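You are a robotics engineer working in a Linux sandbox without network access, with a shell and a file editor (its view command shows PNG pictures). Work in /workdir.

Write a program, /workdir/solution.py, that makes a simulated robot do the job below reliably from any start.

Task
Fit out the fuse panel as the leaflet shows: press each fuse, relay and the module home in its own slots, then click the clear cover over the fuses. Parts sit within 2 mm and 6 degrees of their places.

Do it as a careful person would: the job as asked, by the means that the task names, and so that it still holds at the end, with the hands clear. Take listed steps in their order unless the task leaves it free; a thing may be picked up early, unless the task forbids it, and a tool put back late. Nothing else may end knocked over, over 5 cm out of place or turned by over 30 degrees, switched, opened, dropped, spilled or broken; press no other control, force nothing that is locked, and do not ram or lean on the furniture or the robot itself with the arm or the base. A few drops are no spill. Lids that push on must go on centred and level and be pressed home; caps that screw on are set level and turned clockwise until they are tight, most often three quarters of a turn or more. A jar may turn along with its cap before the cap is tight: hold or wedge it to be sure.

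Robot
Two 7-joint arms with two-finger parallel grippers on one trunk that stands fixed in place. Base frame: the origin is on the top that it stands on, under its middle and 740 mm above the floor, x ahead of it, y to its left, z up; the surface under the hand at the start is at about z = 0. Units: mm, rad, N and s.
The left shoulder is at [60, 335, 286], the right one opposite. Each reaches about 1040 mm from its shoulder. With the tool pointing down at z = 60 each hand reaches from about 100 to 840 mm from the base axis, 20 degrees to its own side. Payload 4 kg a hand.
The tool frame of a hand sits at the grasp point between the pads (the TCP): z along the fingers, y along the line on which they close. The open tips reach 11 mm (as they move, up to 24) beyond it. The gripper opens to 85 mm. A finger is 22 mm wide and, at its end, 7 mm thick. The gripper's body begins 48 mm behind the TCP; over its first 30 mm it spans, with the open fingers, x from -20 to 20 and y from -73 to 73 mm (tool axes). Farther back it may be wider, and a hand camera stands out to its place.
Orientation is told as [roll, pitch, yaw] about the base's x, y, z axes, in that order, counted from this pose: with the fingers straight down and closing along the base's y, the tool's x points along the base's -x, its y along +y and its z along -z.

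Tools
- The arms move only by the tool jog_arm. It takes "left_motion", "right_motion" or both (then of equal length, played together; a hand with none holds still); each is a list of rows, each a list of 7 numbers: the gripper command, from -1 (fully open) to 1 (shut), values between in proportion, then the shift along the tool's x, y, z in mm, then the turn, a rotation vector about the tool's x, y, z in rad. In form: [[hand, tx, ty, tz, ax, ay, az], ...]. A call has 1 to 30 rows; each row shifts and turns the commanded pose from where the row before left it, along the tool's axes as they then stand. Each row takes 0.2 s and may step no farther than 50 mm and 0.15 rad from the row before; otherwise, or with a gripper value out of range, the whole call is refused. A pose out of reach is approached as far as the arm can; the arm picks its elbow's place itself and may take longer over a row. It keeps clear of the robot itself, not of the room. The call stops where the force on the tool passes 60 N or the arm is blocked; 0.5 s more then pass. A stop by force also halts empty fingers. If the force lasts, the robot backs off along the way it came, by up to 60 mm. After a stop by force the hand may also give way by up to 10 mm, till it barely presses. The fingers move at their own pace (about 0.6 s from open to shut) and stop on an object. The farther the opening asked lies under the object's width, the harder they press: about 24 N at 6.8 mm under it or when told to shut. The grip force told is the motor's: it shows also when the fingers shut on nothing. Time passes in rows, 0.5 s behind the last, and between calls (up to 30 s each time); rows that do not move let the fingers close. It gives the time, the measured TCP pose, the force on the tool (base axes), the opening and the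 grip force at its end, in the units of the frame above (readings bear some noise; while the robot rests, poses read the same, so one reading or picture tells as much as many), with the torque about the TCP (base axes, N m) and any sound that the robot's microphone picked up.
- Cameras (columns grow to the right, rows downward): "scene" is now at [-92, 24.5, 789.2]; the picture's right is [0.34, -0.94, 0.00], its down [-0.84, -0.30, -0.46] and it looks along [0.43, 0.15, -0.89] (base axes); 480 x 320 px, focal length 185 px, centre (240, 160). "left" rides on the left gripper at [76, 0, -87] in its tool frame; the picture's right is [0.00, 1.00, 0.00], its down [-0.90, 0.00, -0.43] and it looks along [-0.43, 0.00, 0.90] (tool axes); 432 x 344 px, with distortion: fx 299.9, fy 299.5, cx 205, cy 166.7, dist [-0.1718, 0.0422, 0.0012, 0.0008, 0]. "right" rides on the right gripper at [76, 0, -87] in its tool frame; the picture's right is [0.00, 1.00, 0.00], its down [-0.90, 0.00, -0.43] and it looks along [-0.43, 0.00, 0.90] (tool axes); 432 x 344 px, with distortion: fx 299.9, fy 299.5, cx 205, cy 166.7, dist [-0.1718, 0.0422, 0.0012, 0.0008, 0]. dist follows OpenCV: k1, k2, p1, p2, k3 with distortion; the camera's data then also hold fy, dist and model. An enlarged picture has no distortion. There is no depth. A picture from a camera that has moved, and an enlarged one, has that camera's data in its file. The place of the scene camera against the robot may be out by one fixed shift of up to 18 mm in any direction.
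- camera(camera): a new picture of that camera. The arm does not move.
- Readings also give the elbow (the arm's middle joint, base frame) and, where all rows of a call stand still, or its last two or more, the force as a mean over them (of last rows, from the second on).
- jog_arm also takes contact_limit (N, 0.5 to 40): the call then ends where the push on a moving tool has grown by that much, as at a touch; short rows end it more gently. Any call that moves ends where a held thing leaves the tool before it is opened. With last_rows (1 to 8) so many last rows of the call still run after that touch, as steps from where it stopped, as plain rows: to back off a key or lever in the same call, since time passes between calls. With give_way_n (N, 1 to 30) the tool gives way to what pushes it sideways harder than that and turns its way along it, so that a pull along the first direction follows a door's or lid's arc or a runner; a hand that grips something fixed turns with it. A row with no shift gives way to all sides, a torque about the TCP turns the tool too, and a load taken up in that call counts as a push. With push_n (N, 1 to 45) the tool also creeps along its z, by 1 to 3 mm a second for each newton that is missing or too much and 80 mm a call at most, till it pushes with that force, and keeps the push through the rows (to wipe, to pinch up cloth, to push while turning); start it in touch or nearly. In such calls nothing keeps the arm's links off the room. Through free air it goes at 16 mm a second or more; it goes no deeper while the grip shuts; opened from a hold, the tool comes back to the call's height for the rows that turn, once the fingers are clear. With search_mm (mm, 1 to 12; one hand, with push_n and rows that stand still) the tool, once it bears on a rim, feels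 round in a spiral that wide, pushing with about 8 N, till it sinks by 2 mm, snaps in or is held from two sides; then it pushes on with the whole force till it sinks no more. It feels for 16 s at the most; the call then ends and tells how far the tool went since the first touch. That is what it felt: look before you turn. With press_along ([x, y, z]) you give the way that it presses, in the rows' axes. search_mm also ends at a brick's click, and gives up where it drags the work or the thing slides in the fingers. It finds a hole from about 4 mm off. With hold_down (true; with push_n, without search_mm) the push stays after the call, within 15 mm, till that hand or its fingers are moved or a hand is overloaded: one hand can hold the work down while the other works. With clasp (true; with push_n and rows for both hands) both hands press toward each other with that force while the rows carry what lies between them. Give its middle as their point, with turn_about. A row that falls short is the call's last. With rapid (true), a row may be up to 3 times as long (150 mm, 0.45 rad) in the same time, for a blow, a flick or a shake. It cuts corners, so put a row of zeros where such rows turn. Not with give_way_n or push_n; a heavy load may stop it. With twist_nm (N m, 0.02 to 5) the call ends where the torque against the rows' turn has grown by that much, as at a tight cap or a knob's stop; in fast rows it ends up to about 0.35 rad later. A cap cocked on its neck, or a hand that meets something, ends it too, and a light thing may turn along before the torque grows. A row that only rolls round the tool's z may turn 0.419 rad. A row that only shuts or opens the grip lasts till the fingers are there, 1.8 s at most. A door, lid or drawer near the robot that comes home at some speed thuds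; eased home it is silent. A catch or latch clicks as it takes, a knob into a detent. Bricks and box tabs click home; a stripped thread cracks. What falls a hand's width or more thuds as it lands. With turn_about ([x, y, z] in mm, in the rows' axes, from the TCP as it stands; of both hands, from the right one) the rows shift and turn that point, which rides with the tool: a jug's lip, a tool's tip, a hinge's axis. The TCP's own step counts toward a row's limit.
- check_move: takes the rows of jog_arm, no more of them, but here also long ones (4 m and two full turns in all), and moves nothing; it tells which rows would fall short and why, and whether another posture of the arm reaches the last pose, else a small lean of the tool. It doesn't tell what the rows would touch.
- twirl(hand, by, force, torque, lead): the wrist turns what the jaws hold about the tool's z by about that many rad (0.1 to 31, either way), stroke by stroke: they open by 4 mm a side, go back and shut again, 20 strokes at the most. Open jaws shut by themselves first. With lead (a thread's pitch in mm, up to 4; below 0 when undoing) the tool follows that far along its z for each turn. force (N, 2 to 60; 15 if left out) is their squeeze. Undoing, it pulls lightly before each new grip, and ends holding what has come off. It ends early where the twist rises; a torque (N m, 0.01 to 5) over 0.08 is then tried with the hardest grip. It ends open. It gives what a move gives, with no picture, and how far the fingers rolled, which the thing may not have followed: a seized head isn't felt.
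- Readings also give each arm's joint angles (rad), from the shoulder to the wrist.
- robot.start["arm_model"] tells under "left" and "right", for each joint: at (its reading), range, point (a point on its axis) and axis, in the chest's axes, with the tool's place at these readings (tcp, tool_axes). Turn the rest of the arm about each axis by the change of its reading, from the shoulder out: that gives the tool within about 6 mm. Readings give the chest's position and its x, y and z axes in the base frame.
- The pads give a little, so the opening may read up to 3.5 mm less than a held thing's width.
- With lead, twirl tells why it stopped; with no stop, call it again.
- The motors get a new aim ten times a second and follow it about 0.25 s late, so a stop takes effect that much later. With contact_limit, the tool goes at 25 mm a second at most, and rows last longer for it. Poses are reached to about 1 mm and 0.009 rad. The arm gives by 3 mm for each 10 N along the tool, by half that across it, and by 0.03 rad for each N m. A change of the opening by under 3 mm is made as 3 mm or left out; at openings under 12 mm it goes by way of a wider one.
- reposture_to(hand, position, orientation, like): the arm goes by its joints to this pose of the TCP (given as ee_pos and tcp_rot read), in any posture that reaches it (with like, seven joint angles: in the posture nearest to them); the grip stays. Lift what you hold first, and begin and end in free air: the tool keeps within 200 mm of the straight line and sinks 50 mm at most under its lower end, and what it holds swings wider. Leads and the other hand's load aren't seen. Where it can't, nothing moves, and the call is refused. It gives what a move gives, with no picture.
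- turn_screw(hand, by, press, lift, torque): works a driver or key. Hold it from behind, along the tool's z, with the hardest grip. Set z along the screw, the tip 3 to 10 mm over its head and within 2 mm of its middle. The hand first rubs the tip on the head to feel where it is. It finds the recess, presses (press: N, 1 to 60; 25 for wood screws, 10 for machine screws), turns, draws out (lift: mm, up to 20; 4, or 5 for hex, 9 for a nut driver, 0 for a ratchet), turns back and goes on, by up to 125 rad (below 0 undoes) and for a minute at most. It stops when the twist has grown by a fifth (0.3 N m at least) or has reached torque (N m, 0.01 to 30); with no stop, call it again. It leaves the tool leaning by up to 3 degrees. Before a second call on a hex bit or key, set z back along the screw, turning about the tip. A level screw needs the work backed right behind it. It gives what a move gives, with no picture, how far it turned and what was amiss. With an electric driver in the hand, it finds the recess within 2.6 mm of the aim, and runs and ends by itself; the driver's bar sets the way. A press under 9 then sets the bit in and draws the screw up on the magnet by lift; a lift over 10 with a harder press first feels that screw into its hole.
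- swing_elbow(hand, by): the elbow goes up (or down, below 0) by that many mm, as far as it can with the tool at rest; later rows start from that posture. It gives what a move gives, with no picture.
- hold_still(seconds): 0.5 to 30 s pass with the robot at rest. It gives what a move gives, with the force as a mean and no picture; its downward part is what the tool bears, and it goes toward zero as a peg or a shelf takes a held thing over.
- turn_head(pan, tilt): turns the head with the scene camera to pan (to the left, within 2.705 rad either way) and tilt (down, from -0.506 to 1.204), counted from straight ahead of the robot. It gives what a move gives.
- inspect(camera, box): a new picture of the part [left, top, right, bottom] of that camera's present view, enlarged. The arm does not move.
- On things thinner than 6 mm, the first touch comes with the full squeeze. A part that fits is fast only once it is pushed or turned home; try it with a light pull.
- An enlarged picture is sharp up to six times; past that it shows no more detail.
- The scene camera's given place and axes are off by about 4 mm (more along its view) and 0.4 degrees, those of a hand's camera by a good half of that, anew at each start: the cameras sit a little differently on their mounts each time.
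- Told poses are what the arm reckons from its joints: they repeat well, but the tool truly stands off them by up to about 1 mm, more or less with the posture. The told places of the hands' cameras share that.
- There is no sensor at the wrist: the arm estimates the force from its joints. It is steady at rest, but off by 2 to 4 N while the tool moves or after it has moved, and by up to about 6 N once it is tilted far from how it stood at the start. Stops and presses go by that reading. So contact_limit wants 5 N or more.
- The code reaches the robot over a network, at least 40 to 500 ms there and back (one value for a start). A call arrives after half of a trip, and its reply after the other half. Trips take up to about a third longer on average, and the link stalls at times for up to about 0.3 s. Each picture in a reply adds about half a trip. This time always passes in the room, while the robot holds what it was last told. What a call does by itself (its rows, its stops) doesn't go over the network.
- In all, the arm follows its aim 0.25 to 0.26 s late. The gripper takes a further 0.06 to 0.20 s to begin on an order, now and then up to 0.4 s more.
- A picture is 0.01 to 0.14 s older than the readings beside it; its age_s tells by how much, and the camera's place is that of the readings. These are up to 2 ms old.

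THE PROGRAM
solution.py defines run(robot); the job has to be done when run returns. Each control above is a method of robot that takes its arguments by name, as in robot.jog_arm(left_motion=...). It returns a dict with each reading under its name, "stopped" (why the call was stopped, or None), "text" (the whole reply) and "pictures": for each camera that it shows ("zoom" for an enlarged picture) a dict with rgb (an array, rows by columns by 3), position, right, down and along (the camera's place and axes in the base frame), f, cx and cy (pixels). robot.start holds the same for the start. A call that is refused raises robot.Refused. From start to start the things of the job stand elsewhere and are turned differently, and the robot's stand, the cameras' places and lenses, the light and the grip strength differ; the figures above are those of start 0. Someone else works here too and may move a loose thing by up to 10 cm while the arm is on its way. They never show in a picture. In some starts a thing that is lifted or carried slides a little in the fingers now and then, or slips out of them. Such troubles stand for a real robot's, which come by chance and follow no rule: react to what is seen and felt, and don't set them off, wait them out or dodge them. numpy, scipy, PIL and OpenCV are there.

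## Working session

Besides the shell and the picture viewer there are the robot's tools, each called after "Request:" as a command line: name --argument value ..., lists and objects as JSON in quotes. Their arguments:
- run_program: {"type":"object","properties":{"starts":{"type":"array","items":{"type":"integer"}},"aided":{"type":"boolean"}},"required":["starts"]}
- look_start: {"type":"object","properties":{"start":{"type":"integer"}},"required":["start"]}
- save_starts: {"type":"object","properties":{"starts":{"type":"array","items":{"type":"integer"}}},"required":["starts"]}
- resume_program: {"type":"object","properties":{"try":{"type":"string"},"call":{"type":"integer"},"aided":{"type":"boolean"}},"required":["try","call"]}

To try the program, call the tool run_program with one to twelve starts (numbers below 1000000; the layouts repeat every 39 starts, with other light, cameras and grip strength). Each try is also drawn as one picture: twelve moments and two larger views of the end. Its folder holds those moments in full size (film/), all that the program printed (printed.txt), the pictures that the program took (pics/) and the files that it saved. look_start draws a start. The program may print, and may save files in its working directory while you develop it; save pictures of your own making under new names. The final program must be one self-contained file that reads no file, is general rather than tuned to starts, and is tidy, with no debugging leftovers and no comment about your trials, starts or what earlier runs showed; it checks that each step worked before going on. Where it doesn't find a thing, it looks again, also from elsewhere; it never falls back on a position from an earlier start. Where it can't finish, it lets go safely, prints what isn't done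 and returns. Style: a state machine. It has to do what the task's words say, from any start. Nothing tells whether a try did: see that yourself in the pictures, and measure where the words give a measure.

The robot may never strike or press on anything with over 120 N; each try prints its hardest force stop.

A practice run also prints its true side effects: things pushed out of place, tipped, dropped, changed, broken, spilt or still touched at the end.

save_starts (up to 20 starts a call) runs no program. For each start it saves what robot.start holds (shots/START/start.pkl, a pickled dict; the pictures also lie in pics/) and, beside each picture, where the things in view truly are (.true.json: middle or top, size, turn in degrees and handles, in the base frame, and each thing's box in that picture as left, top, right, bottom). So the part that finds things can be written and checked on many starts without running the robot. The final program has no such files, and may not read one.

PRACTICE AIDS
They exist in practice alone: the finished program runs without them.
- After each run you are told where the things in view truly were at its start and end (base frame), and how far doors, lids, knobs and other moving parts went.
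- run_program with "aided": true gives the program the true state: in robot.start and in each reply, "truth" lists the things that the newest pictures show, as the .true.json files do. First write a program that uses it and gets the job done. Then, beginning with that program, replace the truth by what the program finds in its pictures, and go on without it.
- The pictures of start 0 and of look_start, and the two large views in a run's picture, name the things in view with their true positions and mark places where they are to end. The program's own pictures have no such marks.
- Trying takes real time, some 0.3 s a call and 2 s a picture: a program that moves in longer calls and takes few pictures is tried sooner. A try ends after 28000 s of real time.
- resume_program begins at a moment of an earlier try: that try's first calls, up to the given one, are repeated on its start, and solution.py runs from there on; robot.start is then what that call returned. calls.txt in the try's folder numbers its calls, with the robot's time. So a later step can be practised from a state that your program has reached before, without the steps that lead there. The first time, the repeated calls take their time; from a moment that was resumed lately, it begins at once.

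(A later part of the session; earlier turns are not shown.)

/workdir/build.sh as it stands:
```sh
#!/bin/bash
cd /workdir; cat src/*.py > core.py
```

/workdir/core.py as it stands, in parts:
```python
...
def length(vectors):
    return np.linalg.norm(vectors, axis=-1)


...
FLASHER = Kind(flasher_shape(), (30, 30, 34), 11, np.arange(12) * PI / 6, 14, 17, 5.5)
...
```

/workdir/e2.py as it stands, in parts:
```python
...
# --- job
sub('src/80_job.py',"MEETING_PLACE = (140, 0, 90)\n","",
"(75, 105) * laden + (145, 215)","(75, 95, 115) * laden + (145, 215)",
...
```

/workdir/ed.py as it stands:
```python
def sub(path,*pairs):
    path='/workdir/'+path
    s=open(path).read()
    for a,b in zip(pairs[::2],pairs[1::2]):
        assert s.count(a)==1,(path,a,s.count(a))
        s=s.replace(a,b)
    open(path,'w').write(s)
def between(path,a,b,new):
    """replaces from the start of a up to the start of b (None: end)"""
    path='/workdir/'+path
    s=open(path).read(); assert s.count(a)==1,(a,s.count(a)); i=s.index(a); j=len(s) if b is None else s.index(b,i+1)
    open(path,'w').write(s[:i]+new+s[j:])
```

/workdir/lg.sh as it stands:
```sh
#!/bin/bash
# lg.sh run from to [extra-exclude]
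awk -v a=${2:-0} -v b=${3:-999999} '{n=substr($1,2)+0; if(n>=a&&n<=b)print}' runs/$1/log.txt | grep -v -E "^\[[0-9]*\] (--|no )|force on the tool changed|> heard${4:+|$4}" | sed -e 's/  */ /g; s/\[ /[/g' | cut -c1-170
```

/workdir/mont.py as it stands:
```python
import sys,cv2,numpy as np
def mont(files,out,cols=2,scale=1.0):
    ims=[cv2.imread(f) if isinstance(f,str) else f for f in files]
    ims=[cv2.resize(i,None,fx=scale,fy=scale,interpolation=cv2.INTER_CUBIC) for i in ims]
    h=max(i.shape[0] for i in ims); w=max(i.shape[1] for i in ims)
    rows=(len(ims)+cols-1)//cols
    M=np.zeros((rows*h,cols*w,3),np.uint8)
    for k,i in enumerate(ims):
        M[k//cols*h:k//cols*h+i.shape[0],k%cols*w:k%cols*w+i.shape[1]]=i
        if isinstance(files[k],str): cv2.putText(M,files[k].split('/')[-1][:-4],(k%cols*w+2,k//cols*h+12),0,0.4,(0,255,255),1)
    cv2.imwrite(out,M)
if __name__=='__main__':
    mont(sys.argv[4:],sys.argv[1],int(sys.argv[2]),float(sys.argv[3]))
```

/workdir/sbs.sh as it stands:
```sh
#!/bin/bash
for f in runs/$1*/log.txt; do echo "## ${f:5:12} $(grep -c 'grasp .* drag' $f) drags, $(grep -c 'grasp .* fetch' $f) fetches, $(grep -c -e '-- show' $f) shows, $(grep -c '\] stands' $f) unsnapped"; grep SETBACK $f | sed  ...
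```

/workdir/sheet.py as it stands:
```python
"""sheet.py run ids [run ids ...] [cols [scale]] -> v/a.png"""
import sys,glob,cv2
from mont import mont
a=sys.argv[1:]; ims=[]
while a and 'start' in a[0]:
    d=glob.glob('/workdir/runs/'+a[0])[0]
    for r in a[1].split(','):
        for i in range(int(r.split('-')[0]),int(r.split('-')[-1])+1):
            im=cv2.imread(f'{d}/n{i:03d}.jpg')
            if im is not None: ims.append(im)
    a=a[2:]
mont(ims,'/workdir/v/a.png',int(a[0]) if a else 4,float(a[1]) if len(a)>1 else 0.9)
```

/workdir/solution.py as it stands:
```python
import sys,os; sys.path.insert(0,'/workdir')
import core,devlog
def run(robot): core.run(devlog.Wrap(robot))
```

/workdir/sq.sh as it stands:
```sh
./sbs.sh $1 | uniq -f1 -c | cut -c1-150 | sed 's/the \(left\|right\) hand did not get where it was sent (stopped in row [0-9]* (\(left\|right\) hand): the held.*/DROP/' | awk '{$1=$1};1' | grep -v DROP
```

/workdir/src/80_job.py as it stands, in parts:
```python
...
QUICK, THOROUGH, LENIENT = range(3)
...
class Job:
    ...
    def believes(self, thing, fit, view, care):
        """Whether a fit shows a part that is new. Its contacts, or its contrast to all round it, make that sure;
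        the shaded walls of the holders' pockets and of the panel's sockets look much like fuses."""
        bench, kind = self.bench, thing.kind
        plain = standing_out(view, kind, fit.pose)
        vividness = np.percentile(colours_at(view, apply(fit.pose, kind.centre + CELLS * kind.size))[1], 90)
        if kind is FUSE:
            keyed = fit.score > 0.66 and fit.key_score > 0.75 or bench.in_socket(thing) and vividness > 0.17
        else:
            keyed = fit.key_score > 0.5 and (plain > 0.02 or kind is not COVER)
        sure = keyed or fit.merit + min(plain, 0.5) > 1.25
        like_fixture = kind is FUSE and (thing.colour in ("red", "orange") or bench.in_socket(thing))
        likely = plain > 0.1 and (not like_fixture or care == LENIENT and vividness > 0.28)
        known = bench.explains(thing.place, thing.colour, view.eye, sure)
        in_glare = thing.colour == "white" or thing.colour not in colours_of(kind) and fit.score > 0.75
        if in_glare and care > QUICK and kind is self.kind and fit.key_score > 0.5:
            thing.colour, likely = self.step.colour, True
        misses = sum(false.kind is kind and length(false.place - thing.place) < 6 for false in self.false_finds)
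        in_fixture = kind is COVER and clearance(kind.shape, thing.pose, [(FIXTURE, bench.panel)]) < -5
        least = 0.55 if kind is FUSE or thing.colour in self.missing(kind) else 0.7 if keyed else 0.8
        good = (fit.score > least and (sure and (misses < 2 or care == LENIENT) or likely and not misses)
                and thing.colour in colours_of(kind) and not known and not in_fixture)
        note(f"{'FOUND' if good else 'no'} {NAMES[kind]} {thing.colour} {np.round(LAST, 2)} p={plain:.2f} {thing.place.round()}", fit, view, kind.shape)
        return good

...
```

```bash
cd /workdir && grep "flasher\|\[2[3-6][0-9]\. *-[123][0-9]\." runs/054_start69/log.txt | cut -c1-125 | head -30; echo; ./lg.sh 054_start199 845 905 | grep -v " no \|pads\|own" | cut -c1-130 | head -30
```

```text
[51] no fuse red [  0.53   0.61 186.  ] p=0.72 [233. -21.  14.] #16 s=0.69 k=0.00 [230.74 -20.7    8.74   8.2   24.25  14.01]
[52] no relay grey [240.     0.04 186.5 ] p=0.31 [261. -23.  29.] #17 s=0.31 k=0.28 [247.67 -26.01  25.42 -72.09  55.54 -58.7
[74] no flasher grey [226.67   0.18  50.  ] p=-0.04 [554. 497.  16.] #27 s=0.54 k=0.00 [ 553.89  514.19   16.1     1.65  129.
[84] no flasher grey [210.     0.01 139.  ] p=0.15 [258. -25.  30.] #28 s=0.24 k=0.02 [242.77 -16.08  27.82 -51.35  89.18 -91
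[85] no flasher grey [17.5   0.22 54.  ] p=-0.21 [ 316. -249.   15.] #29 s=0.23 k=0.22 [ 299.53 -246.55   16.99  -53.35   79.
[86] no flasher grey [67.5   0.24 33.  ] p=-0.28 [ 361. -303.   16.] #30 s=0.21 k=0.01 [ 346.69 -313.83   14.    -26.15   83.
[87] no flasher blue [223.94   0.6  117.5 ] p=0.21 [109. -77.  17.] #31 s=0.28 k=0.03 [ 91.1  -71.72  13.78 -57.72  77.6  -86
[91] no flasher grey [ 0.    0.45 40.  ] p=0.16 [ 323. -245.   17.] #32 s=0.24 k=0.00 [ 322.7  -261.95   14.32  -65.34   67.4
[92] no flasher grey [60.    0.08 24.  ] p=-0.33 [ 368. -306.   15.] #33 s=0.30 k=0.14 [ 378.67 -294.5    14.3    33.72  -86.
[93] no flasher None [180.     0.02  65.  ] p=-0.00 [525. -25.  16.] #34 s=0.45 k=0.00 [ 541.82  -25.52   15.69 -125.26    0.
[643] ===== flasher relay
[649] no flasher None [ 31.18   0.41 124.  ] p=0.00 [198. 362.  18.] #171 s=0.00 k=0.00 [213.61 371.1   15.29 -55.26 -87.61  
[662] no flasher grey [254.12   0.05 181.5 ] p=0.21 [258. -26.  31.] #172 s=0.23 k=0.05 [ 273.69  -30.72   29.55 -123.13   19
[663] no flasher grey [255.     0.09  90.  ] p=0.15 [238.  49.  37.] #173 s=0.38 k=0.00 [239.03  65.79  39.46  71.99  76.54 -
[676] no flasher grey [222.     0.21  47.  ] p=-0.00 [555. 497.  16.] #174 s=0.43 k=0.01 [554.5  514.06  16.12  92.99   1.77 
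[685] no flasher grey [240.     0.01 138.  ] p=0.08 [259. -25.  31.] #175 s=0.22 k=0.01 [243.57 -16.64  28.7  -53.75  87.07 -
[686] no flasher grey [73.85  0.21 31.5 ] p=-0.33 [ 357. -303.   16.] #176 s=0.23 k=0.07 [ 357.59 -286.45   15.97   69.72  -7
[687] no flasher grey [357.     0.52  58.  ] p=0.01 [ 314. -240.   18.] #177 s=0.25 k=0.00 [ 323.18 -254.43   15.23  -36.4   
[691] no flasher red [359.44   0.68  80.  ] p=-0.11 [ 323. -245.   16.] #178 s=0.27 k=0.01 [ 319.82 -264.02   11.65  -86.41  
[692] no flasher grey [60.    0.13 30.  ] p=-0.26 [ 370. -302.   16.] #179 s=0.20 k=0.00 [ 365.32 -317.97   15.79  -58.52   7
[693] no flasher None [200.     0.05  64.  ] p=-0.00 [526. -25.  15.] #180 s=0.46 k=0.00 [ 542.67  -24.93   15.34  125.26   -
[702] no flasher red [ 0.92  0.67 97.  ] p=-0.00 [319. 812.  16.] #181 s=0.24 k=0.29 [ 319.61  829.37   16.56   20.92 -118.49
[716] no flasher grey [260.     0.09 102.  ] p=-0.12 [225. 227.  39.] #182 s=0.42 k=0.48 [224.84 210.57  36.72 -81.07   0.02 
[717] no flasher grey [ 18.82   0.31 166.  ] p=-0.13 [-31. 310.  15.] #183 s=0.22 k=0.62 [-19.2  323.22  18.01  90.58 -15.9  
[718] no flasher grey [220.     0.07 130.  ] p=-0.01 [-49. 197.  31.] #184 s=0.14 k=0.61 [-50.37 196.85  14.42   0.91   5.2  
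[722] no flasher grey [ 0.    0.32 74.  ] p=-0.12 [323. 244.  31.] #185 s=0.37 k=0.28 [ 322.81  229.08   39.44   -5.13 -149.7
[723] no flasher grey [350.53   0.32  89.  ] p=-0.12 [240. 247.  37.] #186 s=0.35 k=0.24 [ 237.46  228.4    37.47   -4.71 -14
[724] no flasher grey [ 1.25  0.35 68.  ] p=-0.10 [307. 245.  31.] #187 s=0.29 k=0.30 [324.65 246.16  34.55 -74.55 -61.77  76
[728] no flasher grey [320.     0.07  41.  ] p=-0.08 [336. 224.  29.] #188 s=0.33 k=0.40 [ 339.48  209.47   33.56   15.9  -14
[732] no flasher grey [270.     0.07  87.  ] p=-0.01 [230.  47.  31.] #189 s=0.31 k=0.38 [229.69  62.27  35.22 114.76  -0.8  

[848] panel #201 s=0.57 k=0.28 [-0.07 2.01 -0.02 -0.06 -0.06 0.01]
[851] panel #203 s=0.69 k=0.50 [0.1 -0.17 -0.03 0.01 -0.04 -0.03]
[853] off [-0.38 -0.65 13.86 -0.31 -0.09 0.14] 15.1 [0.69 0.6 -0.47 1.97 0.37 0.65 -1.87]
[854] push 17 [1. 0.8 1.96] [-1.8 -4.9 20.6] []
[855] push 21 [1.05 1.03 1.06] [-1.2 -4. 22.9] []
[856] push 25 [0.91 1.05 -1.04] [-0.7 -3.1 22.1] []
[858] stands #204 s=0.55 k=0.00 [-0.51 -0.75 1.89 0.42 0.41 3.57]
[863] touch 11.3 []
[864] pressed 11.3 []
[864] SETBACK flasher relay press_home the part is not home
[866] ===== flasher relay
[867] grasp right plug 0 30.0 42.0 0.4
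[870] above #205 s=0.73 k=0.62 [0.54 -1.83 32.92 -130.18 123.71 0.7 ]
[874] ===== flasher relay
[877] grasp left fetch 8.6 30.0 42.0 0.41
[880] above #206 s=0.71 k=0.64 [-0.15 -0.52 0.32 0.12 1.05 -0.35]
[885] width 30.1 [-1.2 -0.8 1.8] 30.4 [-0.03 -0.35 -0.16] [0.9 0.72 -0.3 1.81 0.37 0.95 0.09]
[897] FOUND flasher grey [40. 0.08 112. ] p=0.17 [345. 82. 15.] #207 s=0.80 k=0.71 [328.78 76.36 15.33 -113.08 -1.19 -106.48]
[897] ===== flasher relay
[900] grasp right offer 1 30.0 42.0 0.4
[904] above #208 s=0.71 k=0.74 [-0.5 0.49 0.85 0.56 0.78 0.19]
```

```bash
cd /workdir && grep "\[ *2[3-6][0-9]\. *-[123][0-9]\.\|SETBACK\|grasp" runs/054_start69/log.txt | cut -c1-125 | awk -F'[][]' '$2>640 && $2<1150' | head -30; grep -n "^def recognise" -A42 src/65_spot.py | cut -d- -f2-; python sheet.py 054_start69 17,28,172,175 4 0.8
```

```text
[662] no flasher grey [254.12   0.05 181.5 ] p=0.21 [258. -26.  31.] #172 s=0.23 k=0.05 [ 273.69  -30.72   29.55 -123.13   19
[685] no flasher grey [240.     0.01 138.  ] p=0.08 [259. -25.  31.] #175 s=0.22 k=0.01 [243.57 -16.64  28.7  -53.75  87.07 -
[738] no flasher grey [221.89   0.21 128.5 ] p=-0.05 [258. -25.  31.] #192 s=0.82 k=0.00 [257.58 -25.41  13.97  -0.19  -0.14 
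[780] no flasher grey [232.5    0.17 121.  ] p=-0.08 [259. -27.  33.] #214 s=0.67 k=0.00 [260.13 -27.43  16.52  -0.84  -2.89 
[868] no flasher grey [225.     0.03 129.  ] p=0.03 [260. -24.  32.] #261 s=0.73 k=0.00 [ 260.7   -23.74   15.27    3.4     0
[920] no flasher grey [34.84  0.38 81.  ] p=-0.01 [259. -24.  33.] #291 s=0.87 k=0.00 [258.92 -23.57  15.71   0.75   0.04  45
[980] SETBACK flasher relay seek the part is nowhere to be seen
[999] no flasher grey [223.5    0.17 117.  ] p=0.02 [258. -26.  30.] #332 s=0.30 k=0.13 [271.96 -22.26  27.    82.02 -59.16 -
[1020] no flasher grey [195.     0.04 224.  ] p=0.45 [257. -23.  29.] #333 s=0.32 k=0.08 [252.77  -5.89  26.93  82.77 -72.59 
[1073] grasp right fetch 5.6 30.0 42.0 0.24
[1076] SETBACK flasher relay pick the part is no longer there
[1082] no flasher grey [38.18  0.33 66.  ] p=-0.00 [258. -27.  30.] #351 s=0.38 k=0.20 [ 261.37  -37.48   36.8    24.05 -116.
[1086] no flasher grey [324.     0.07  73.  ] p=-0.05 [258. -27.  30.] #352 s=0.32 k=0.17 [258.55 -42.35  32.48 -14.64 121.14
[1090] no flasher grey [36.    0.33 69.  ] p=-0.06 [258. -27.  31.] #353 s=0.84 k=0.00 [257.65 -26.7   13.51   0.12   0.38 16
[1099] no flasher grey [336.     0.07  67.  ] p=-0.05 [258. -27.  30.] #359 s=0.82 k=0.00 [ 257.6   -27.12   13.15   -0.13   
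[1110] no flasher grey [34.29  0.32 66.  ] p=0.00 [258. -27.  30.] #367 s=0.38 k=0.18 [ 261.69  -37.96   36.05   25.27 -117.0
[1115] no flasher grey [330.     0.06  72.  ] p=-0.05 [258. -26.  30.] #369 s=0.32 k=0.18 [258.4  -41.76  32.4  -14.68 121.09
129:def recognise(kind, view, place, odd):
    """The best fit of a kind of part that rests near a place."""
    tilt = 0.25 if odd else 0.06
    return search(kind.shape, [view], resting_poses(kind, place, odd), 4 + kind.radius / 2,
                  (9, 9, 3, tilt, tilt, 1))[0]


def rolled(kind, where):
    """The poses that a part's body can't tell from the given one."""
    return [where @ turn(Z, roll) for roll in kind.rolls]
```

View /workdir/v/a.png

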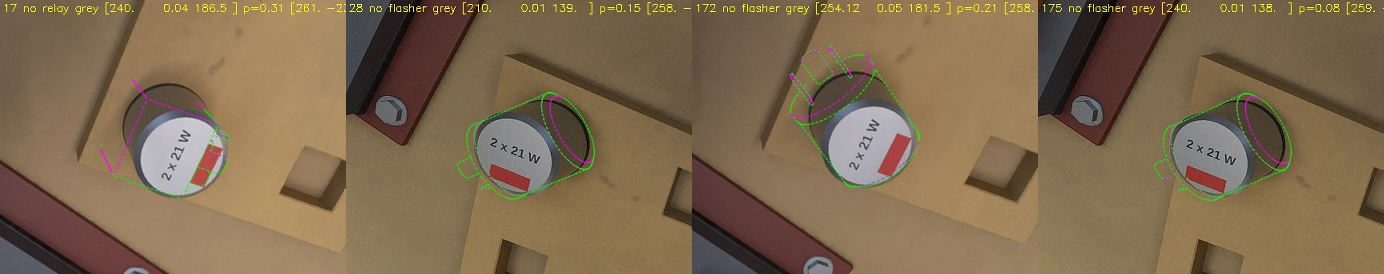

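```bash
cd /workdir && python - <<'EOF'
import glob,re,collections
C=collections.defaultdict(list)
for f in glob.glob('runs/04[0-9]_start*/log.txt')+glob.glob('runs/05[0-9]_start*/log.txt'):
    T=open(f).read()
    found=[(m[1],float(m[2]),float(m[3])) for m in re.finditer(r'FOUND (\w+) .* p=\S+ \[ *(\S+) +(\S+)',T)]
    for m in re.finditer(r'\] no (relay|flasher|module) (\w+) .* p=(\S+) \[ *(\S+) +(\S+) +(\S+) *\] #(\d+) s=(\S+) k=(\S+)',T):
        if float(m[8])>0.72:
            C[(f.split('/')[1],m[1],round(float(m[4])/15)*15,round(float(m[5])/15)*15)].append((m[7],m[2],m[6],m[8],m[9],m[3]))
for k,v in sorted(C.items()): print(k,len(v),max(v,key=lambda e:e[3]))
EOF
grep -n "^def resting_poses" -A22 src/65_spot.py | cut -d- -f2-
```

```text
('040_start60', 'relay', 420, -240) 1 ('131', 'blue', '14.', '0.76', '0.00', '0.44')
('040_start67', 'module', 180, -135) 1 ('34', 'grey', '12.', '0.75', '0.30', '0.13')
('042_start104', 'module', 330, -45) 1 ('233', 'grey', '20.', '0.74', '0.77', '0.43')
('042_start104', 'module', 375, 45) 2 ('259', 'grey', '14.', '0.80', '0.63', '-0.25')
('042_start51', 'module', 330, 15) 1 ('293', 'orange', '18.', '0.77', '0.00', '0.08')
('042_start51', 'module', 360, 105) 2 ('622', 'grey', '13.', '0.83', '0.79', '-0.25')
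('042_start51', 'module', 525, 555) 1 ('599', 'grey', '12.', '0.78', '0.00', '0.01')
('043_start119', 'relay', 405, 300) 1 ('12', 'None', '17.', '0.80', '0.00', '0.00')
('043_start124', 'flasher', 315, -300) 4 ('192', 'grey', '15.', '0.74', '0.45', '0.01')
('046_start130', 'relay', 285, 405) 1 ('320', 'grey', '34.', '0.81', '0.00', '0.00')
('047_start138', 'relay', 420, -240) 1 ('13', 'blue', '15.', '0.82', '0.69', '0.26')
('053_start69', 'flasher', 255, -30) 1 ('280', 'grey', '31.', '0.81', '0.00', '-0.05')
('054_start69', 'flasher', 255, -30) 6 ('291', 'grey', '33.', '0.87', '0.00', '-0.01')
112:def resting_poses(kind, place, odd):
    """The poses in which a part usually rests at a place, or the odd ones: tilted, on end or sunk in a hole."""
    lying = [turn(Y, PI / 2) @ turn(Z, roll) for roll in kind.rolls[::1 + 2 * (kind is FLASHER)]]
    attitudes = [np.eye(4)] if kind is COVER else lying
    if odd:
        tilt = 0.55 if kind is FUSE else 0.3
        attitudes = [turn(axis, tilt) @ attitude for attitude in attitudes[:2] for axis in (X, Y, -X, -Y)]
        attitudes += [turn(X, PI), turn(X, PI / 2)]
        attitudes += [turn(Y, PI / 2), turn(Y, PI - 0.4)] if kind is COVER else [np.eye(4)]
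    rests = [(attitude, 0) for attitude in attitudes]
    if odd and kind is not COVER and place[2] > 10:
        rests += [(turn(Y, tilt), HOLE_DEPTH) for tilt in ((0, 0.5) if kind is FUSE else (0,))]
    return [pose(place - Z * (apply(attitude, kind.shape.corners - kind.centre)[:, 2].min() + sunk))
            @ turn(Z, heading) @ attitude @ pose(-kind.centre)
            for attitude, sunk in rests for heading in np.arange(24) * PI / 12]


def recognise(kind, view, place, odd):
    """The best fit of a kind of part that rests near a place."""
    tilt = 0.25 if odd else 0.06
    return search(kind.shape, [view], resting_poses(kind, place, odd), 4 + kind.radius / 2,
                  (9, 9, 3, tilt, tilt, 1))[0]
```

```bash
cd /workdir && cat > e.py <<'EOF'
from ed import *
sub('src/80_job.py',
'''        likely = plain > 0.1 and (not like_fixture or care == LENIENT and vividness > 0.28)
''','''        likely = (plain > 0.1 and (not like_fixture or care == LENIENT and vividness > 0.28)
                  or kind is FLASHER and fit.score > 0.8)
''',
'''        the shaded walls of the holders' pockets and of the panel's sockets look much like fuses."""''',
'''        the shaded walls of the holders' pockets and of the panel's sockets look much like fuses. The flasher's can
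        mirrors its surroundings, so its outline has to do."""''')
EOF
python e.py && python final.py && sed -n 1,330p solution.py
```

```text
1953 lines
"""Fits out the fuse panel.

The parts lie on their sides. One hand picks a part up from above and offers it to the other, which takes it by its
top, plugs it in and presses it home. Every pose comes from fitting a solid model of the thing to picture edges.
Poses are 4 x 4 matrices; lengths are in mm, angles in rad.
"""
import collections
import copy
import functools
import itertools
import re

import cv2
import numpy as np
from scipy.spatial.transform import Rotation

PI = np.pi
X, Y, Z = np.eye(3)


# ---------------------------------------------------------------------------------------------------------- poses

def pose(place=(0, 0, 0), axes=None):
    matrix = np.eye(4)
    matrix[:3, 3] = place
    if axes is not None:
        matrix[:3, :3] = axes
    return matrix


def shift(x=0.0, y=0.0, z=0.0):
    return pose((x, y, z))


def turn(axis, angle):
    return pose(axes=Rotation.from_rotvec(np.asarray(axis, float) * angle).as_matrix())


def frame(place, x_axis, z_axis):
    """The pose with this z axis whose x axis comes nearest to the given one."""
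    z_axis = unit(z_axis)
    y_axis = unit(np.cross(z_axis, x_axis))
    return pose(place, np.column_stack([np.cross(y_axis, z_axis), y_axis, z_axis]))


def pointing_down(place, heading):
    """The pose of a tool that points down, with its x axis (the camera's side) toward the heading."""
    return frame(place, toward(heading), -Z)


def toward(heading):
    return np.array([np.cos(heading), np.sin(heading), 0.0])


def heading_of(vector):
    return np.arctan2(vector[1], vector[0])


def inverse(matrix):
    return pose(-matrix[:3, :3].T @ matrix[:3, 3], matrix[:3, :3].T)


def apply(matrix, points):
    return np.asarray(points, float) @ matrix[:3, :3].T + matrix[:3, 3]


def rotvec(axes):
    return Rotation.from_matrix(axes[:3, :3]).as_rotvec()


def length(vectors):
    return np.linalg.norm(vectors, axis=-1)


def unit(vectors):
    vectors = np.asarray(vectors, float)
    return vectors / np.maximum(length(vectors), 1e-9)[..., None]


def wrap(angle):
    return (angle + PI) % (2 * PI) - PI


def apart(a, b, point=(0, 0, 0)):
    """How far a point of a body lies apart in two poses, and the angle between them."""
    return length(apply(a, point) - apply(b, point)), length(rotvec(a[:3, :3].T @ b[:3, :3]))


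# --------------------------------------------------------------------------------------------------- solid models

class Shape:
    """Convex solids and flat marks, with sample points along all their edges. `rolling` tells how freely a round
    thing may be turned about its z axis; the key edges of a `clear` thing show through it."""

    def __init__(self, spacing, rolling=0.0, clear=False):
        self.spacing, self.rolling, self.clear = spacing, rolling, clear
        self.samples = np.zeros((0, 16))
        self.planes = np.zeros((0, 4))
        self.first_plane = []
        self.corners = np.zeros((0, 3))

    def edge(self, a, b, normal_a, normal_b, radius=0.0, smooth=False, weight=1.0, key=False):
        span = length(b - a)
        count = max(1, int((span - 2 * radius) / self.spacing + 0.51))
        along = radius + (np.arange(count) + 0.5) / count * (span - 2 * radius)
        weight *= min(1.0, span / self.spacing)
        rest = np.r_[(b - a) / span, normal_a, normal_b, radius, smooth, weight, key]
        rows = np.column_stack([a + along[:, None] * (b - a) / span, np.tile(rest, (count, 1))])
        self.samples = np.vstack([self.samples, rows])

    def solid(self, low, high, smooth=False, **style):
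        """The hull of two matching rings of corners; a smooth one shows its side edges only as an outline."""
        low, high = np.asarray(low, float), np.asarray(high, float)
        middle = (low.mean(0) + high.mean(0)) / 2
        lid = np.cross(low[1] - low[0], low[2] - low[1])
        normals = unit(np.vstack([np.cross(np.roll(low, -1, 0) - low, high - low), lid, lid]))
        anchors = np.vstack([low, low[0], high[0]])
        normals *= np.sign(((anchors - middle) * normals).sum(1))[:, None]
        self.first_plane.append(len(self.planes))
        self.planes = np.vstack([self.planes, np.column_stack([normals, (anchors * normals).sum(1)])])
        if style.get("weight", 1) > 0:
            self.corners = np.vstack([self.corners, low, high])
        for i in range(len(low)):
            j = (i + 1) % len(low)
            self.edge(low[i], low[j], normals[i], normals[-2], **style)
            self.edge(high[i], high[j], normals[i], normals[-1], **style)
            self.edge(low[j], high[j], normals[i], normals[j], smooth=smooth, **style)
        return self

    def box(self, size_x, size_y, bottom, top, x=0.0, y=0.0, **style):
        return self.solid(rectangle(size_x, size_y, bottom, x, y), rectangle(size_x, size_y, top, x, y), **style)

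    def cone(self, low_radius, high_radius, bottom, top, x=0.0, y=0.0, **style):
        angles = np.arange(28) * 2 * PI / 28
        ring = np.column_stack([np.cos(angles), np.sin(angles), 0 * angles])
        return self.solid(ring * low_radius + (x, y, bottom), ring * high_radius + (x, y, top), smooth=True, **style)

    def blade(self, x, y, across, width, reach, thickness, bevel):
        """A flat contact that points down from z = 0 and is wide along `across`."""
        half = width / 2
        outline = [(-half, 0), (-half, bevel - reach), (bevel - half, -reach),
                   (half - bevel, -reach), (half, bevel - reach), (half, 0)]
        ring = np.array([(x, y, 0) + across * side + Z * depth for side, depth in outline])
        offset = np.cross(across, Z) * thickness / 2
        return self.solid(ring - offset, ring + offset, key=True)

    def mark(self, size_x, size_y, z, x=0.0, y=0.0, **style):
        ring = rectangle(size_x, size_y, z, x, y)
        for i in range(4):
            self.edge(ring[i - 1], ring[i], Z, Z, **style)
        return self

    def include(self, other, place):
        """Adds another shape, shifted to a place; its edges count as plain ones at this shape's spacing."""
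        samples, planes = other.samples.copy(), other.planes.copy()
        samples[:, :3] += place
        samples[:, 14:] *= (other.spacing / self.spacing, 0)
        planes[:, 3] += planes[:, :3] @ place
        self.first_plane += [len(self.planes) + first for first in other.first_plane]
        self.samples, self.planes = np.vstack([self.samples, samples]), np.vstack([self.planes, planes])

    @property
    def middle(self):
        return (self.corners.min(0) + self.corners.max(0)) / 2

    def crossings(self, points, ways, margin=0.0):
        """How far along the rays from the points each solid, grown by the margin, is entered and left."""
        slope = ways @ self.planes[:, :3].T
        slope[np.abs(slope) < 1e-9] = 1e-9
        reach = (self.planes[:, 3] + margin - 0.02 - points @ self.planes[:, :3].T) / slope
        return (np.maximum.reduceat(np.where(slope < 0, reach, 0), self.first_plane, axis=1),
                np.minimum.reduceat(np.where(slope > 0, reach, 1e6), self.first_plane, axis=1))

    def hides(self, points, eye, margin=0.0):
        """Which points are hidden from the eye by the solids."""
        enter, leave = self.crossings(points, unit(eye - points), margin)
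        return (np.minimum(leave, length(eye - points)[:, None]) - np.maximum(enter, 0) > 0.01).any(1)

    def clearance(self, points):
        """About how far each point lies outside the solids (below 0: inside)."""
        heights = points @ self.planes[:, :3].T - self.planes[:, 3]
        return np.maximum.reduceat(heights, self.first_plane, axis=1).min(1)

    def seen_from(self, eye):
        """Points, directions, weights and key flags of the edge samples that show from the eye."""
        rows = self.samples[(self.samples[:, 14] > 0)]
        sight = eye - rows[:, :3]
        faces = ((sight * rows[:, 6:9]).sum(1) > 0).astype(int) + ((sight * rows[:, 9:12]).sum(1) > 0)
        keep = (faces == 1) | ((faces == 2) & (rows[:, 13] == 0))
        keep[keep] = ~self.hides(rows[keep, :3], eye) | (rows[keep, 15] > 0) & self.clear
        rows, sight, outline = rows[keep], sight[keep], faces[keep] == 1
        outward = rows[:, 6:9] + rows[:, 9:12]
        bend = (rows[:, 6:9] * rows[:, 9:12]).sum(1, keepdims=True)
        sideways = unit(np.cross(rows[:, 3:6], sight))
        sideways *= np.sign((sideways * outward).sum(1))[:, None]
        bulge = np.where(outline[:, None], sideways, unit(outward)) - outward / (1 + bend)
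        crease = np.where(outline | (bend[:, 0] > 0.999), 1.0, 0.35)
        return rows[:, :3] + rows[:, 12:13] * bulge, rows[:, 3:6], rows[:, 14] * crease, rows[:, 15] > 0


def clearance(shape, where, others):
    """About the least distance from a shape to any of the others, given as pairs of shape and pose."""
    least = 1e3
    for other, there in others:
        across = inverse(there) @ where
        least = min(least, other.clearance(apply(across, shape.samples[:, :3])).min(),
                    shape.clearance(apply(inverse(across), other.samples[:, :3])).min())
    return least


def rectangle(size_x, size_y, z, x=0.0, y=0.0):
    return np.array([(x + i * size_x / 2, y + j * size_y / 2, z) for i, j in ((-1, -1), (1, -1), (1, 1), (-1, 1))])


# --------------------------------------------------------------------------------------- fitting models to pictures

class View:
    """An undistorted picture with its camera's pose and the things known to stand in front of it."""

    def __init__(self, picture, camera, blockers=()):
        self.rgb = np.ascontiguousarray(picture["rgb"])
        self.focal = picture["f"]
        self.centre = np.array([picture["cx"], picture["cy"]]) - 0.5
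        self.camera = camera
        self.blockers = list(blockers)
        self.size = np.array(self.rgb.shape[1::-1])
        red, green, blue = np.moveaxis(np.log(self.rgb.astype(np.float32) + 18), 2, 0)
        self.tones = np.dstack([(red + green + blue) / 3, 1.2 * (red - green), 1.2 * (blue - (red + green) / 2)])
        self.blurs = {}

    @property
    def eye(self):
        return self.camera[:3, 3]

    def moved(self, by, blockers=()):
        """The same view told in another frame, with further blockers given in that frame."""
        view = copy.copy(self)
        view.camera = by @ self.camera
        view.blockers = [(shape, by @ where) for shape, where in self.blockers] + list(blockers)
        return view

    def blurred(self, sigma):
        if sigma not in self.blurs:
            self.blurs[sigma] = cv2.GaussianBlur(self.tones, (0, 0), sigma)
        return self.blurs[sigma]

    def project(self, points):
        local = (np.asarray(points, float) - self.eye) @ self.camera[:3, :3]
        return self.centre + self.focal * local[..., :2] / np.maximum(local[..., 2:], 1)

    def pixel_size(self, points):
        return (points - self.eye) @ self.camera[:3, 2] / self.focal

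    def on_level(self, pixels, height):
        """Where the rays through these pixels meet a horizontal plane."""
        slopes = (np.asarray(pixels, float) - self.centre) / self.focal
        rays = np.concatenate([slopes, np.ones_like(slopes[..., :1])], -1) @ self.camera[:3, :3].T
        return self.eye + rays * (height - self.eye[2]) / np.minimum(rays[..., 2:], -1e-3)

    def shows(self, points, border=3):
        pixels = self.project(points)
        clear = ((pixels > border) & (pixels < self.size - 1 - border)).all(1)
        for shape, where in self.blockers:
            back = inverse(where)
            clear &= ~shape.hides(apply(back, points), apply(back, self.eye), 0.8)
        return clear

    def edges_of(self, shape, where):
        """Points, pixels, pixel normals, weights and key flags of a model's visible edge samples."""
        points, along, weights, keys = shape.seen_from(apply(inverse(where), self.eye))
        points = apply(where, points)
        clear = self.shows(points)
        points, along = points[clear], along[clear] @ where[:3, :3].T
        pixels = self.project(points)
        run = self.project(points + 0.1 * along) - pixels
        weights = weights[clear] * np.minimum(1, length(run) * 10 * self.pixel_size(points))
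        return points, pixels, unit(run[:, ::-1] * (1, -1)), weights, keys[clear]

    def find_edges(self, pixels, normals, reach):
        """For each sample the offset along its normal to the likeliest edge within reach, and its strength (0 to 1)."""
        sigma = 1.2 if reach < 9 else 2.0
        steps = np.arange(-int(reach) - 3, int(reach) + 4)
        across = pixels[:, None] + steps[:, None] * normals[:, None]
        along = normals[:, None, ::-1] * (1, -1)
        lanes = [cv2.remap(self.blurred(sigma), (across + along * side).astype(np.float32), None, cv2.INTER_LINEAR,
                           borderMode=cv2.BORDER_REPLICATE) for side in (-2, 0, 2)]
        profile = sum(lanes) / 3
        slope = length(profile[:, 2:] - profile[:, :-2])
        skew = length(lanes[2] - lanes[0])[:, 2:-2] / 2
        before, peak, after = slope[:, :-2], slope[:, 1:-1], slope[:, 2:]
        height = np.maximum(peak - 0.7 * skew, 0) * sigma / 1.2
        strength = height ** 2 / (height ** 2 + 0.035 ** 2) * ((peak >= before) & (peak > after))
        merit = strength * (height + 1e-6) ** 0.25 * np.exp(-0.5 * (steps[2:-2] / (0.6 * reach)) ** 2)
        best = np.arange(len(pixels)), merit.argmax(1)
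        curve = np.maximum(2 * peak[best] - before[best] - after[best], 1e-6)
        return steps[2:-2][best[1]] + np.clip((after[best] - before[best]) / (2 * curve), -0.5, 0.5), strength[best]


class Fit:
    """A fitted pose, with the share of its edges that the pictures bear out: of all, of the contacts' and of those
    that run across the picture."""

    def __init__(self, shape, views, where):
        self.pose = where
        rows = [np.zeros((4, 0))]
        for view in views:
            points, pixels, normals, weight, key = view.edges_of(shape, where)
            if len(points):
                slack = max(1.0, 0.22 / view.pixel_size(points).mean())
                offsets, strengths = view.find_edges(pixels, normals, 2 * slack)
                hits = strengths * np.exp(-0.5 * (offsets / slack) ** 2)
                rows.append([hits, weight, weight * key, weight * (np.abs(normals[:, 1]) > 0.8)])
        hits, *weights = np.hstack(rows)
        self.score, self.key_score, self.cross_score = weights @ hits / (np.sum(weights, 1) + (3, 1, 1))
        self.merit = self.score + 0.5 * self.key_score


def refine(shape, views, guess, spread, reach=2.0, prior=None):
    """Pulls a model onto the edges within `reach` mm. `spread` tells how far it may stray from the prior pose:
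    three shifts and three turns, along the axes of the views' frame."""
    prior = guess if prior is None else prior
    leeway = np.diag(np.asarray(spread, float) ** 2)
    leeway[3:, 3:] += shape.rolling ** 2 * np.outer(guess[:3, 2], guess[:3, 2])
    where, stiffness = guess, np.linalg.inv(leeway)
    for span in (reach, reach, reach / 2, reach / 4, 0.0):
        matches = []
        for view in views:
            points, pixels, normals, weights, _ = view.edges_of(shape, where)
            if len(points) < 4:
                continue
```

```bash
cd /workdir && cat > e.py <<'EOF'
from ed import *
sub('src/20_shape.py',
'''weight=1.0, key=False):
        span = length(b - a)''','''weight=1.0, key=False):
        """Adds sample rows: the point, the edge's direction, its two faces' normals, radius, smooth, weight, key."""
        span = length(b - a)''')
EOF
python e.py && python final.py && grep -n "#" solution.py | grep -v "# ---" | cut -c1-140; grep -n -i "start \|trial\|run \|earlier\|layout\|debug\|test" solution.py | cut -c1-140; sed -n '/^LEAFLET/,/^# ---/p' solution.py | sed -n '18,125p'
```

```text
1954 lines
398:# A part's frame lies in the middle of its seating face, z up, x and y along the panel's axes when it is plugged in.
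462:# The leaflet's steps in their order, with the seats in the panel's frame.
991:# For each size of spot: how far round it the bench is bare, the contrast that it usually has, and what it may be.
276:        run = self.project(points + 0.1 * along) - pixels
302:    that run across the picture."""
726:        return [self.pose_at(start + (end - start) * k / count) for k in range(count + 1)] + [goal]
739:            start = self.robot.start[self.name + "_joint angles"]
822:        start = steps[-1]
825:        steps += [pose(way * k / count) @ start @ turn(twist, k / count) for k in range(1, count + 1)]
1068:    faintest = 0.06 if vivid else 0.15
1069:    if saturation > palest and saturation * value / (value + 150) > faintest:
1627:        earlier, self.failed_grasps = self.failed_grasps, self.failed_grasps + [planned.tool, grasp.tool]
1636:        if apart(hand.pose, grasp.tool)[0] > (6.5 if earlier else 2.5):
1645:        self.thing, self.failed_grasps = None, earlier
    return {step.colour for step in LEAFLET if step.kind is kind}


def panel_shape():
    """The panel with the mouths of its slots; its frame lies on the bench under its middle, x toward the relays."""
    shape = Shape(2.0).box(120, 192, 4, PANEL_TOP).box(50, 82, PANEL_TOP, BLOCK_TOP, *BLOCK_PLACE)
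    shape.samples[shape.samples[:, 2] < PANEL_TOP - 0.1, 14] = 0
    shape.box(127, 226, 0, 4, radius=1.0, weight=0.1)
    for _, kind, _, (x, y, z) in LEAFLET:
        blades = {FUSE: FUSE_BLADES, RELAY: RELAY_BLADES, FLASHER: FLASHER_BLADES}.get(kind, ())
        wide, narrow = (8.0, 3.6) if kind is FUSE else (8.85, 3.3)
        for blade_x, blade_y, across in blades:
            size = (wide, narrow) if across is X else (narrow, wide)
            shape.mark(*size, z, x + blade_x, y + blade_y, key=True)
        for plug_y, width in MODULE_PLUGS if kind is MODULE else ():
            shape.mark(13.1, width + 2.3, z, x, y + plug_y, key=True)
    return shape


def fixture_shape():
    """The panel, its bolts and the three wooden holders beside it."""
    shape = Shape(3.0).box(120, 192, 4, PANEL_TOP).box(50, 82, PANEL_TOP, BLOCK_TOP, *BLOCK_PLACE).box(127, 226, 0, 4)
    for x, y in itertools.product((-51, 51), (-104.5, 104.5)):
        shape.box(10, 10, 4, 9, x, y)
    return shape.box(108, 108, 0, 14, -10, -200).box(52, 88, 0, 14, 103, -190).box(116, 96, 0, 14, -6, 195)


def surroundings_shape():
    """The room to keep out of, in the panel's frame: the wire spool, the gearbox station and the window."""
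    shape = Shape(12.0).cone(75, 75, 0, 125, 335, 420).box(32, 84, 0, 116, 168, -490).box(50, 110, 0, 25, 168, -490)
    for radius, x, y in ((24, 38, -390), (20, 83, -455), (27, -7, -460)):
        shape.cone(radius, radius, 0, 20, x, y)
    shape.spacing = 2000.0
    return shape.box(300, 520, 0, 25, 90, -775).box(220, 460, 0, 270, 350, -680).box(100, 2400, 0, 900, 480)


def feet_shape():
    """The feet of the head's post and of the two arms."""
    return Shape(10.0).cone(51, 51, -200, 400).cone(46, 46, -200, 400, 60, 330).cone(46, 46, -200, 400, 60, -330)


def leaflet_shape():
    """The leaning sheet; its frame lies in the middle of its foot, x toward its back."""
    return Shape(8.0).solid(rectangle(200, 420, 0, x=100), rectangle(4, 420, 265, x=137))


PANEL, FIXTURE, SURROUNDINGS = panel_shape(), fixture_shape(), surroundings_shape()
BENCH_TOP, FEET, SHEET = Shape(2000.0).box(3000, 3000, -50, 0), feet_shape(), leaflet_shape()


# ------------------------------------------------------------------------------------------------------ the gripper
```

```bash
cd /workdir && wc -l solution.py && md5sum solution.py && python -c "import ast;ast.parse(open('solution.py').read());print('ok')" && head -60 solution.py && for n in 300 303 311 318 325 332 339 347 354 361 369 376; do echo -n "$n:$((n%39)) "; done
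```

```text
1953 solution.py
15f5e3fd85ffc2cfefe1fa6fc23e4fc4  solution.py
ok
"""Fits out the fuse panel.

The parts lie on their sides. One hand picks a part up from above and offers it to the other, which takes it by its
top, plugs it in and presses it home. Every pose comes from fitting a solid model of the thing to picture edges.
Poses are 4 x 4 matrices; lengths are in mm, angles in rad.
"""
import collections
import copy
import functools
import itertools
import re

import cv2
import numpy as np
from scipy.spatial.transform import Rotation

PI = np.pi
X, Y, Z = np.eye(3)


# ---------------------------------------------------------------------------------------------------------- poses

def pose(place=(0, 0, 0), axes=None):
    matrix = np.eye(4)
    matrix[:3, 3] = place
    if axes is not None:
        matrix[:3, :3] = axes
    return matrix


def shift(x=0.0, y=0.0, z=0.0):
    return pose((x, y, z))


def turn(axis, angle):
    return pose(axes=Rotation.from_rotvec(np.asarray(axis, float) * angle).as_matrix())


def frame(place, x_axis, z_axis):
    """The pose with this z axis whose x axis comes nearest to the given one."""
    z_axis = unit(z_axis)
    y_axis = unit(np.cross(z_axis, x_axis))
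    return pose(place, np.column_stack([np.cross(y_axis, z_axis), y_axis, z_axis]))


def pointing_down(place, heading):
    """The pose of a tool that points down, with its x axis (the camera's side) toward the heading."""
    return frame(place, toward(heading), -Z)


def toward(heading):
    return np.array([np.cos(heading), np.sin(heading), 0.0])


def heading_of(vector):
    return np.arctan2(vector[1], vector[0])


def inverse(matrix):
    return pose(-matrix[:3, :3].T @ matrix[:3, 3], matrix[:3, :3].T)
300:27 303:30 311:38 318:6 325:13 332:20 339:27 347:35 354:3 361:10 369:18 376:25 
```

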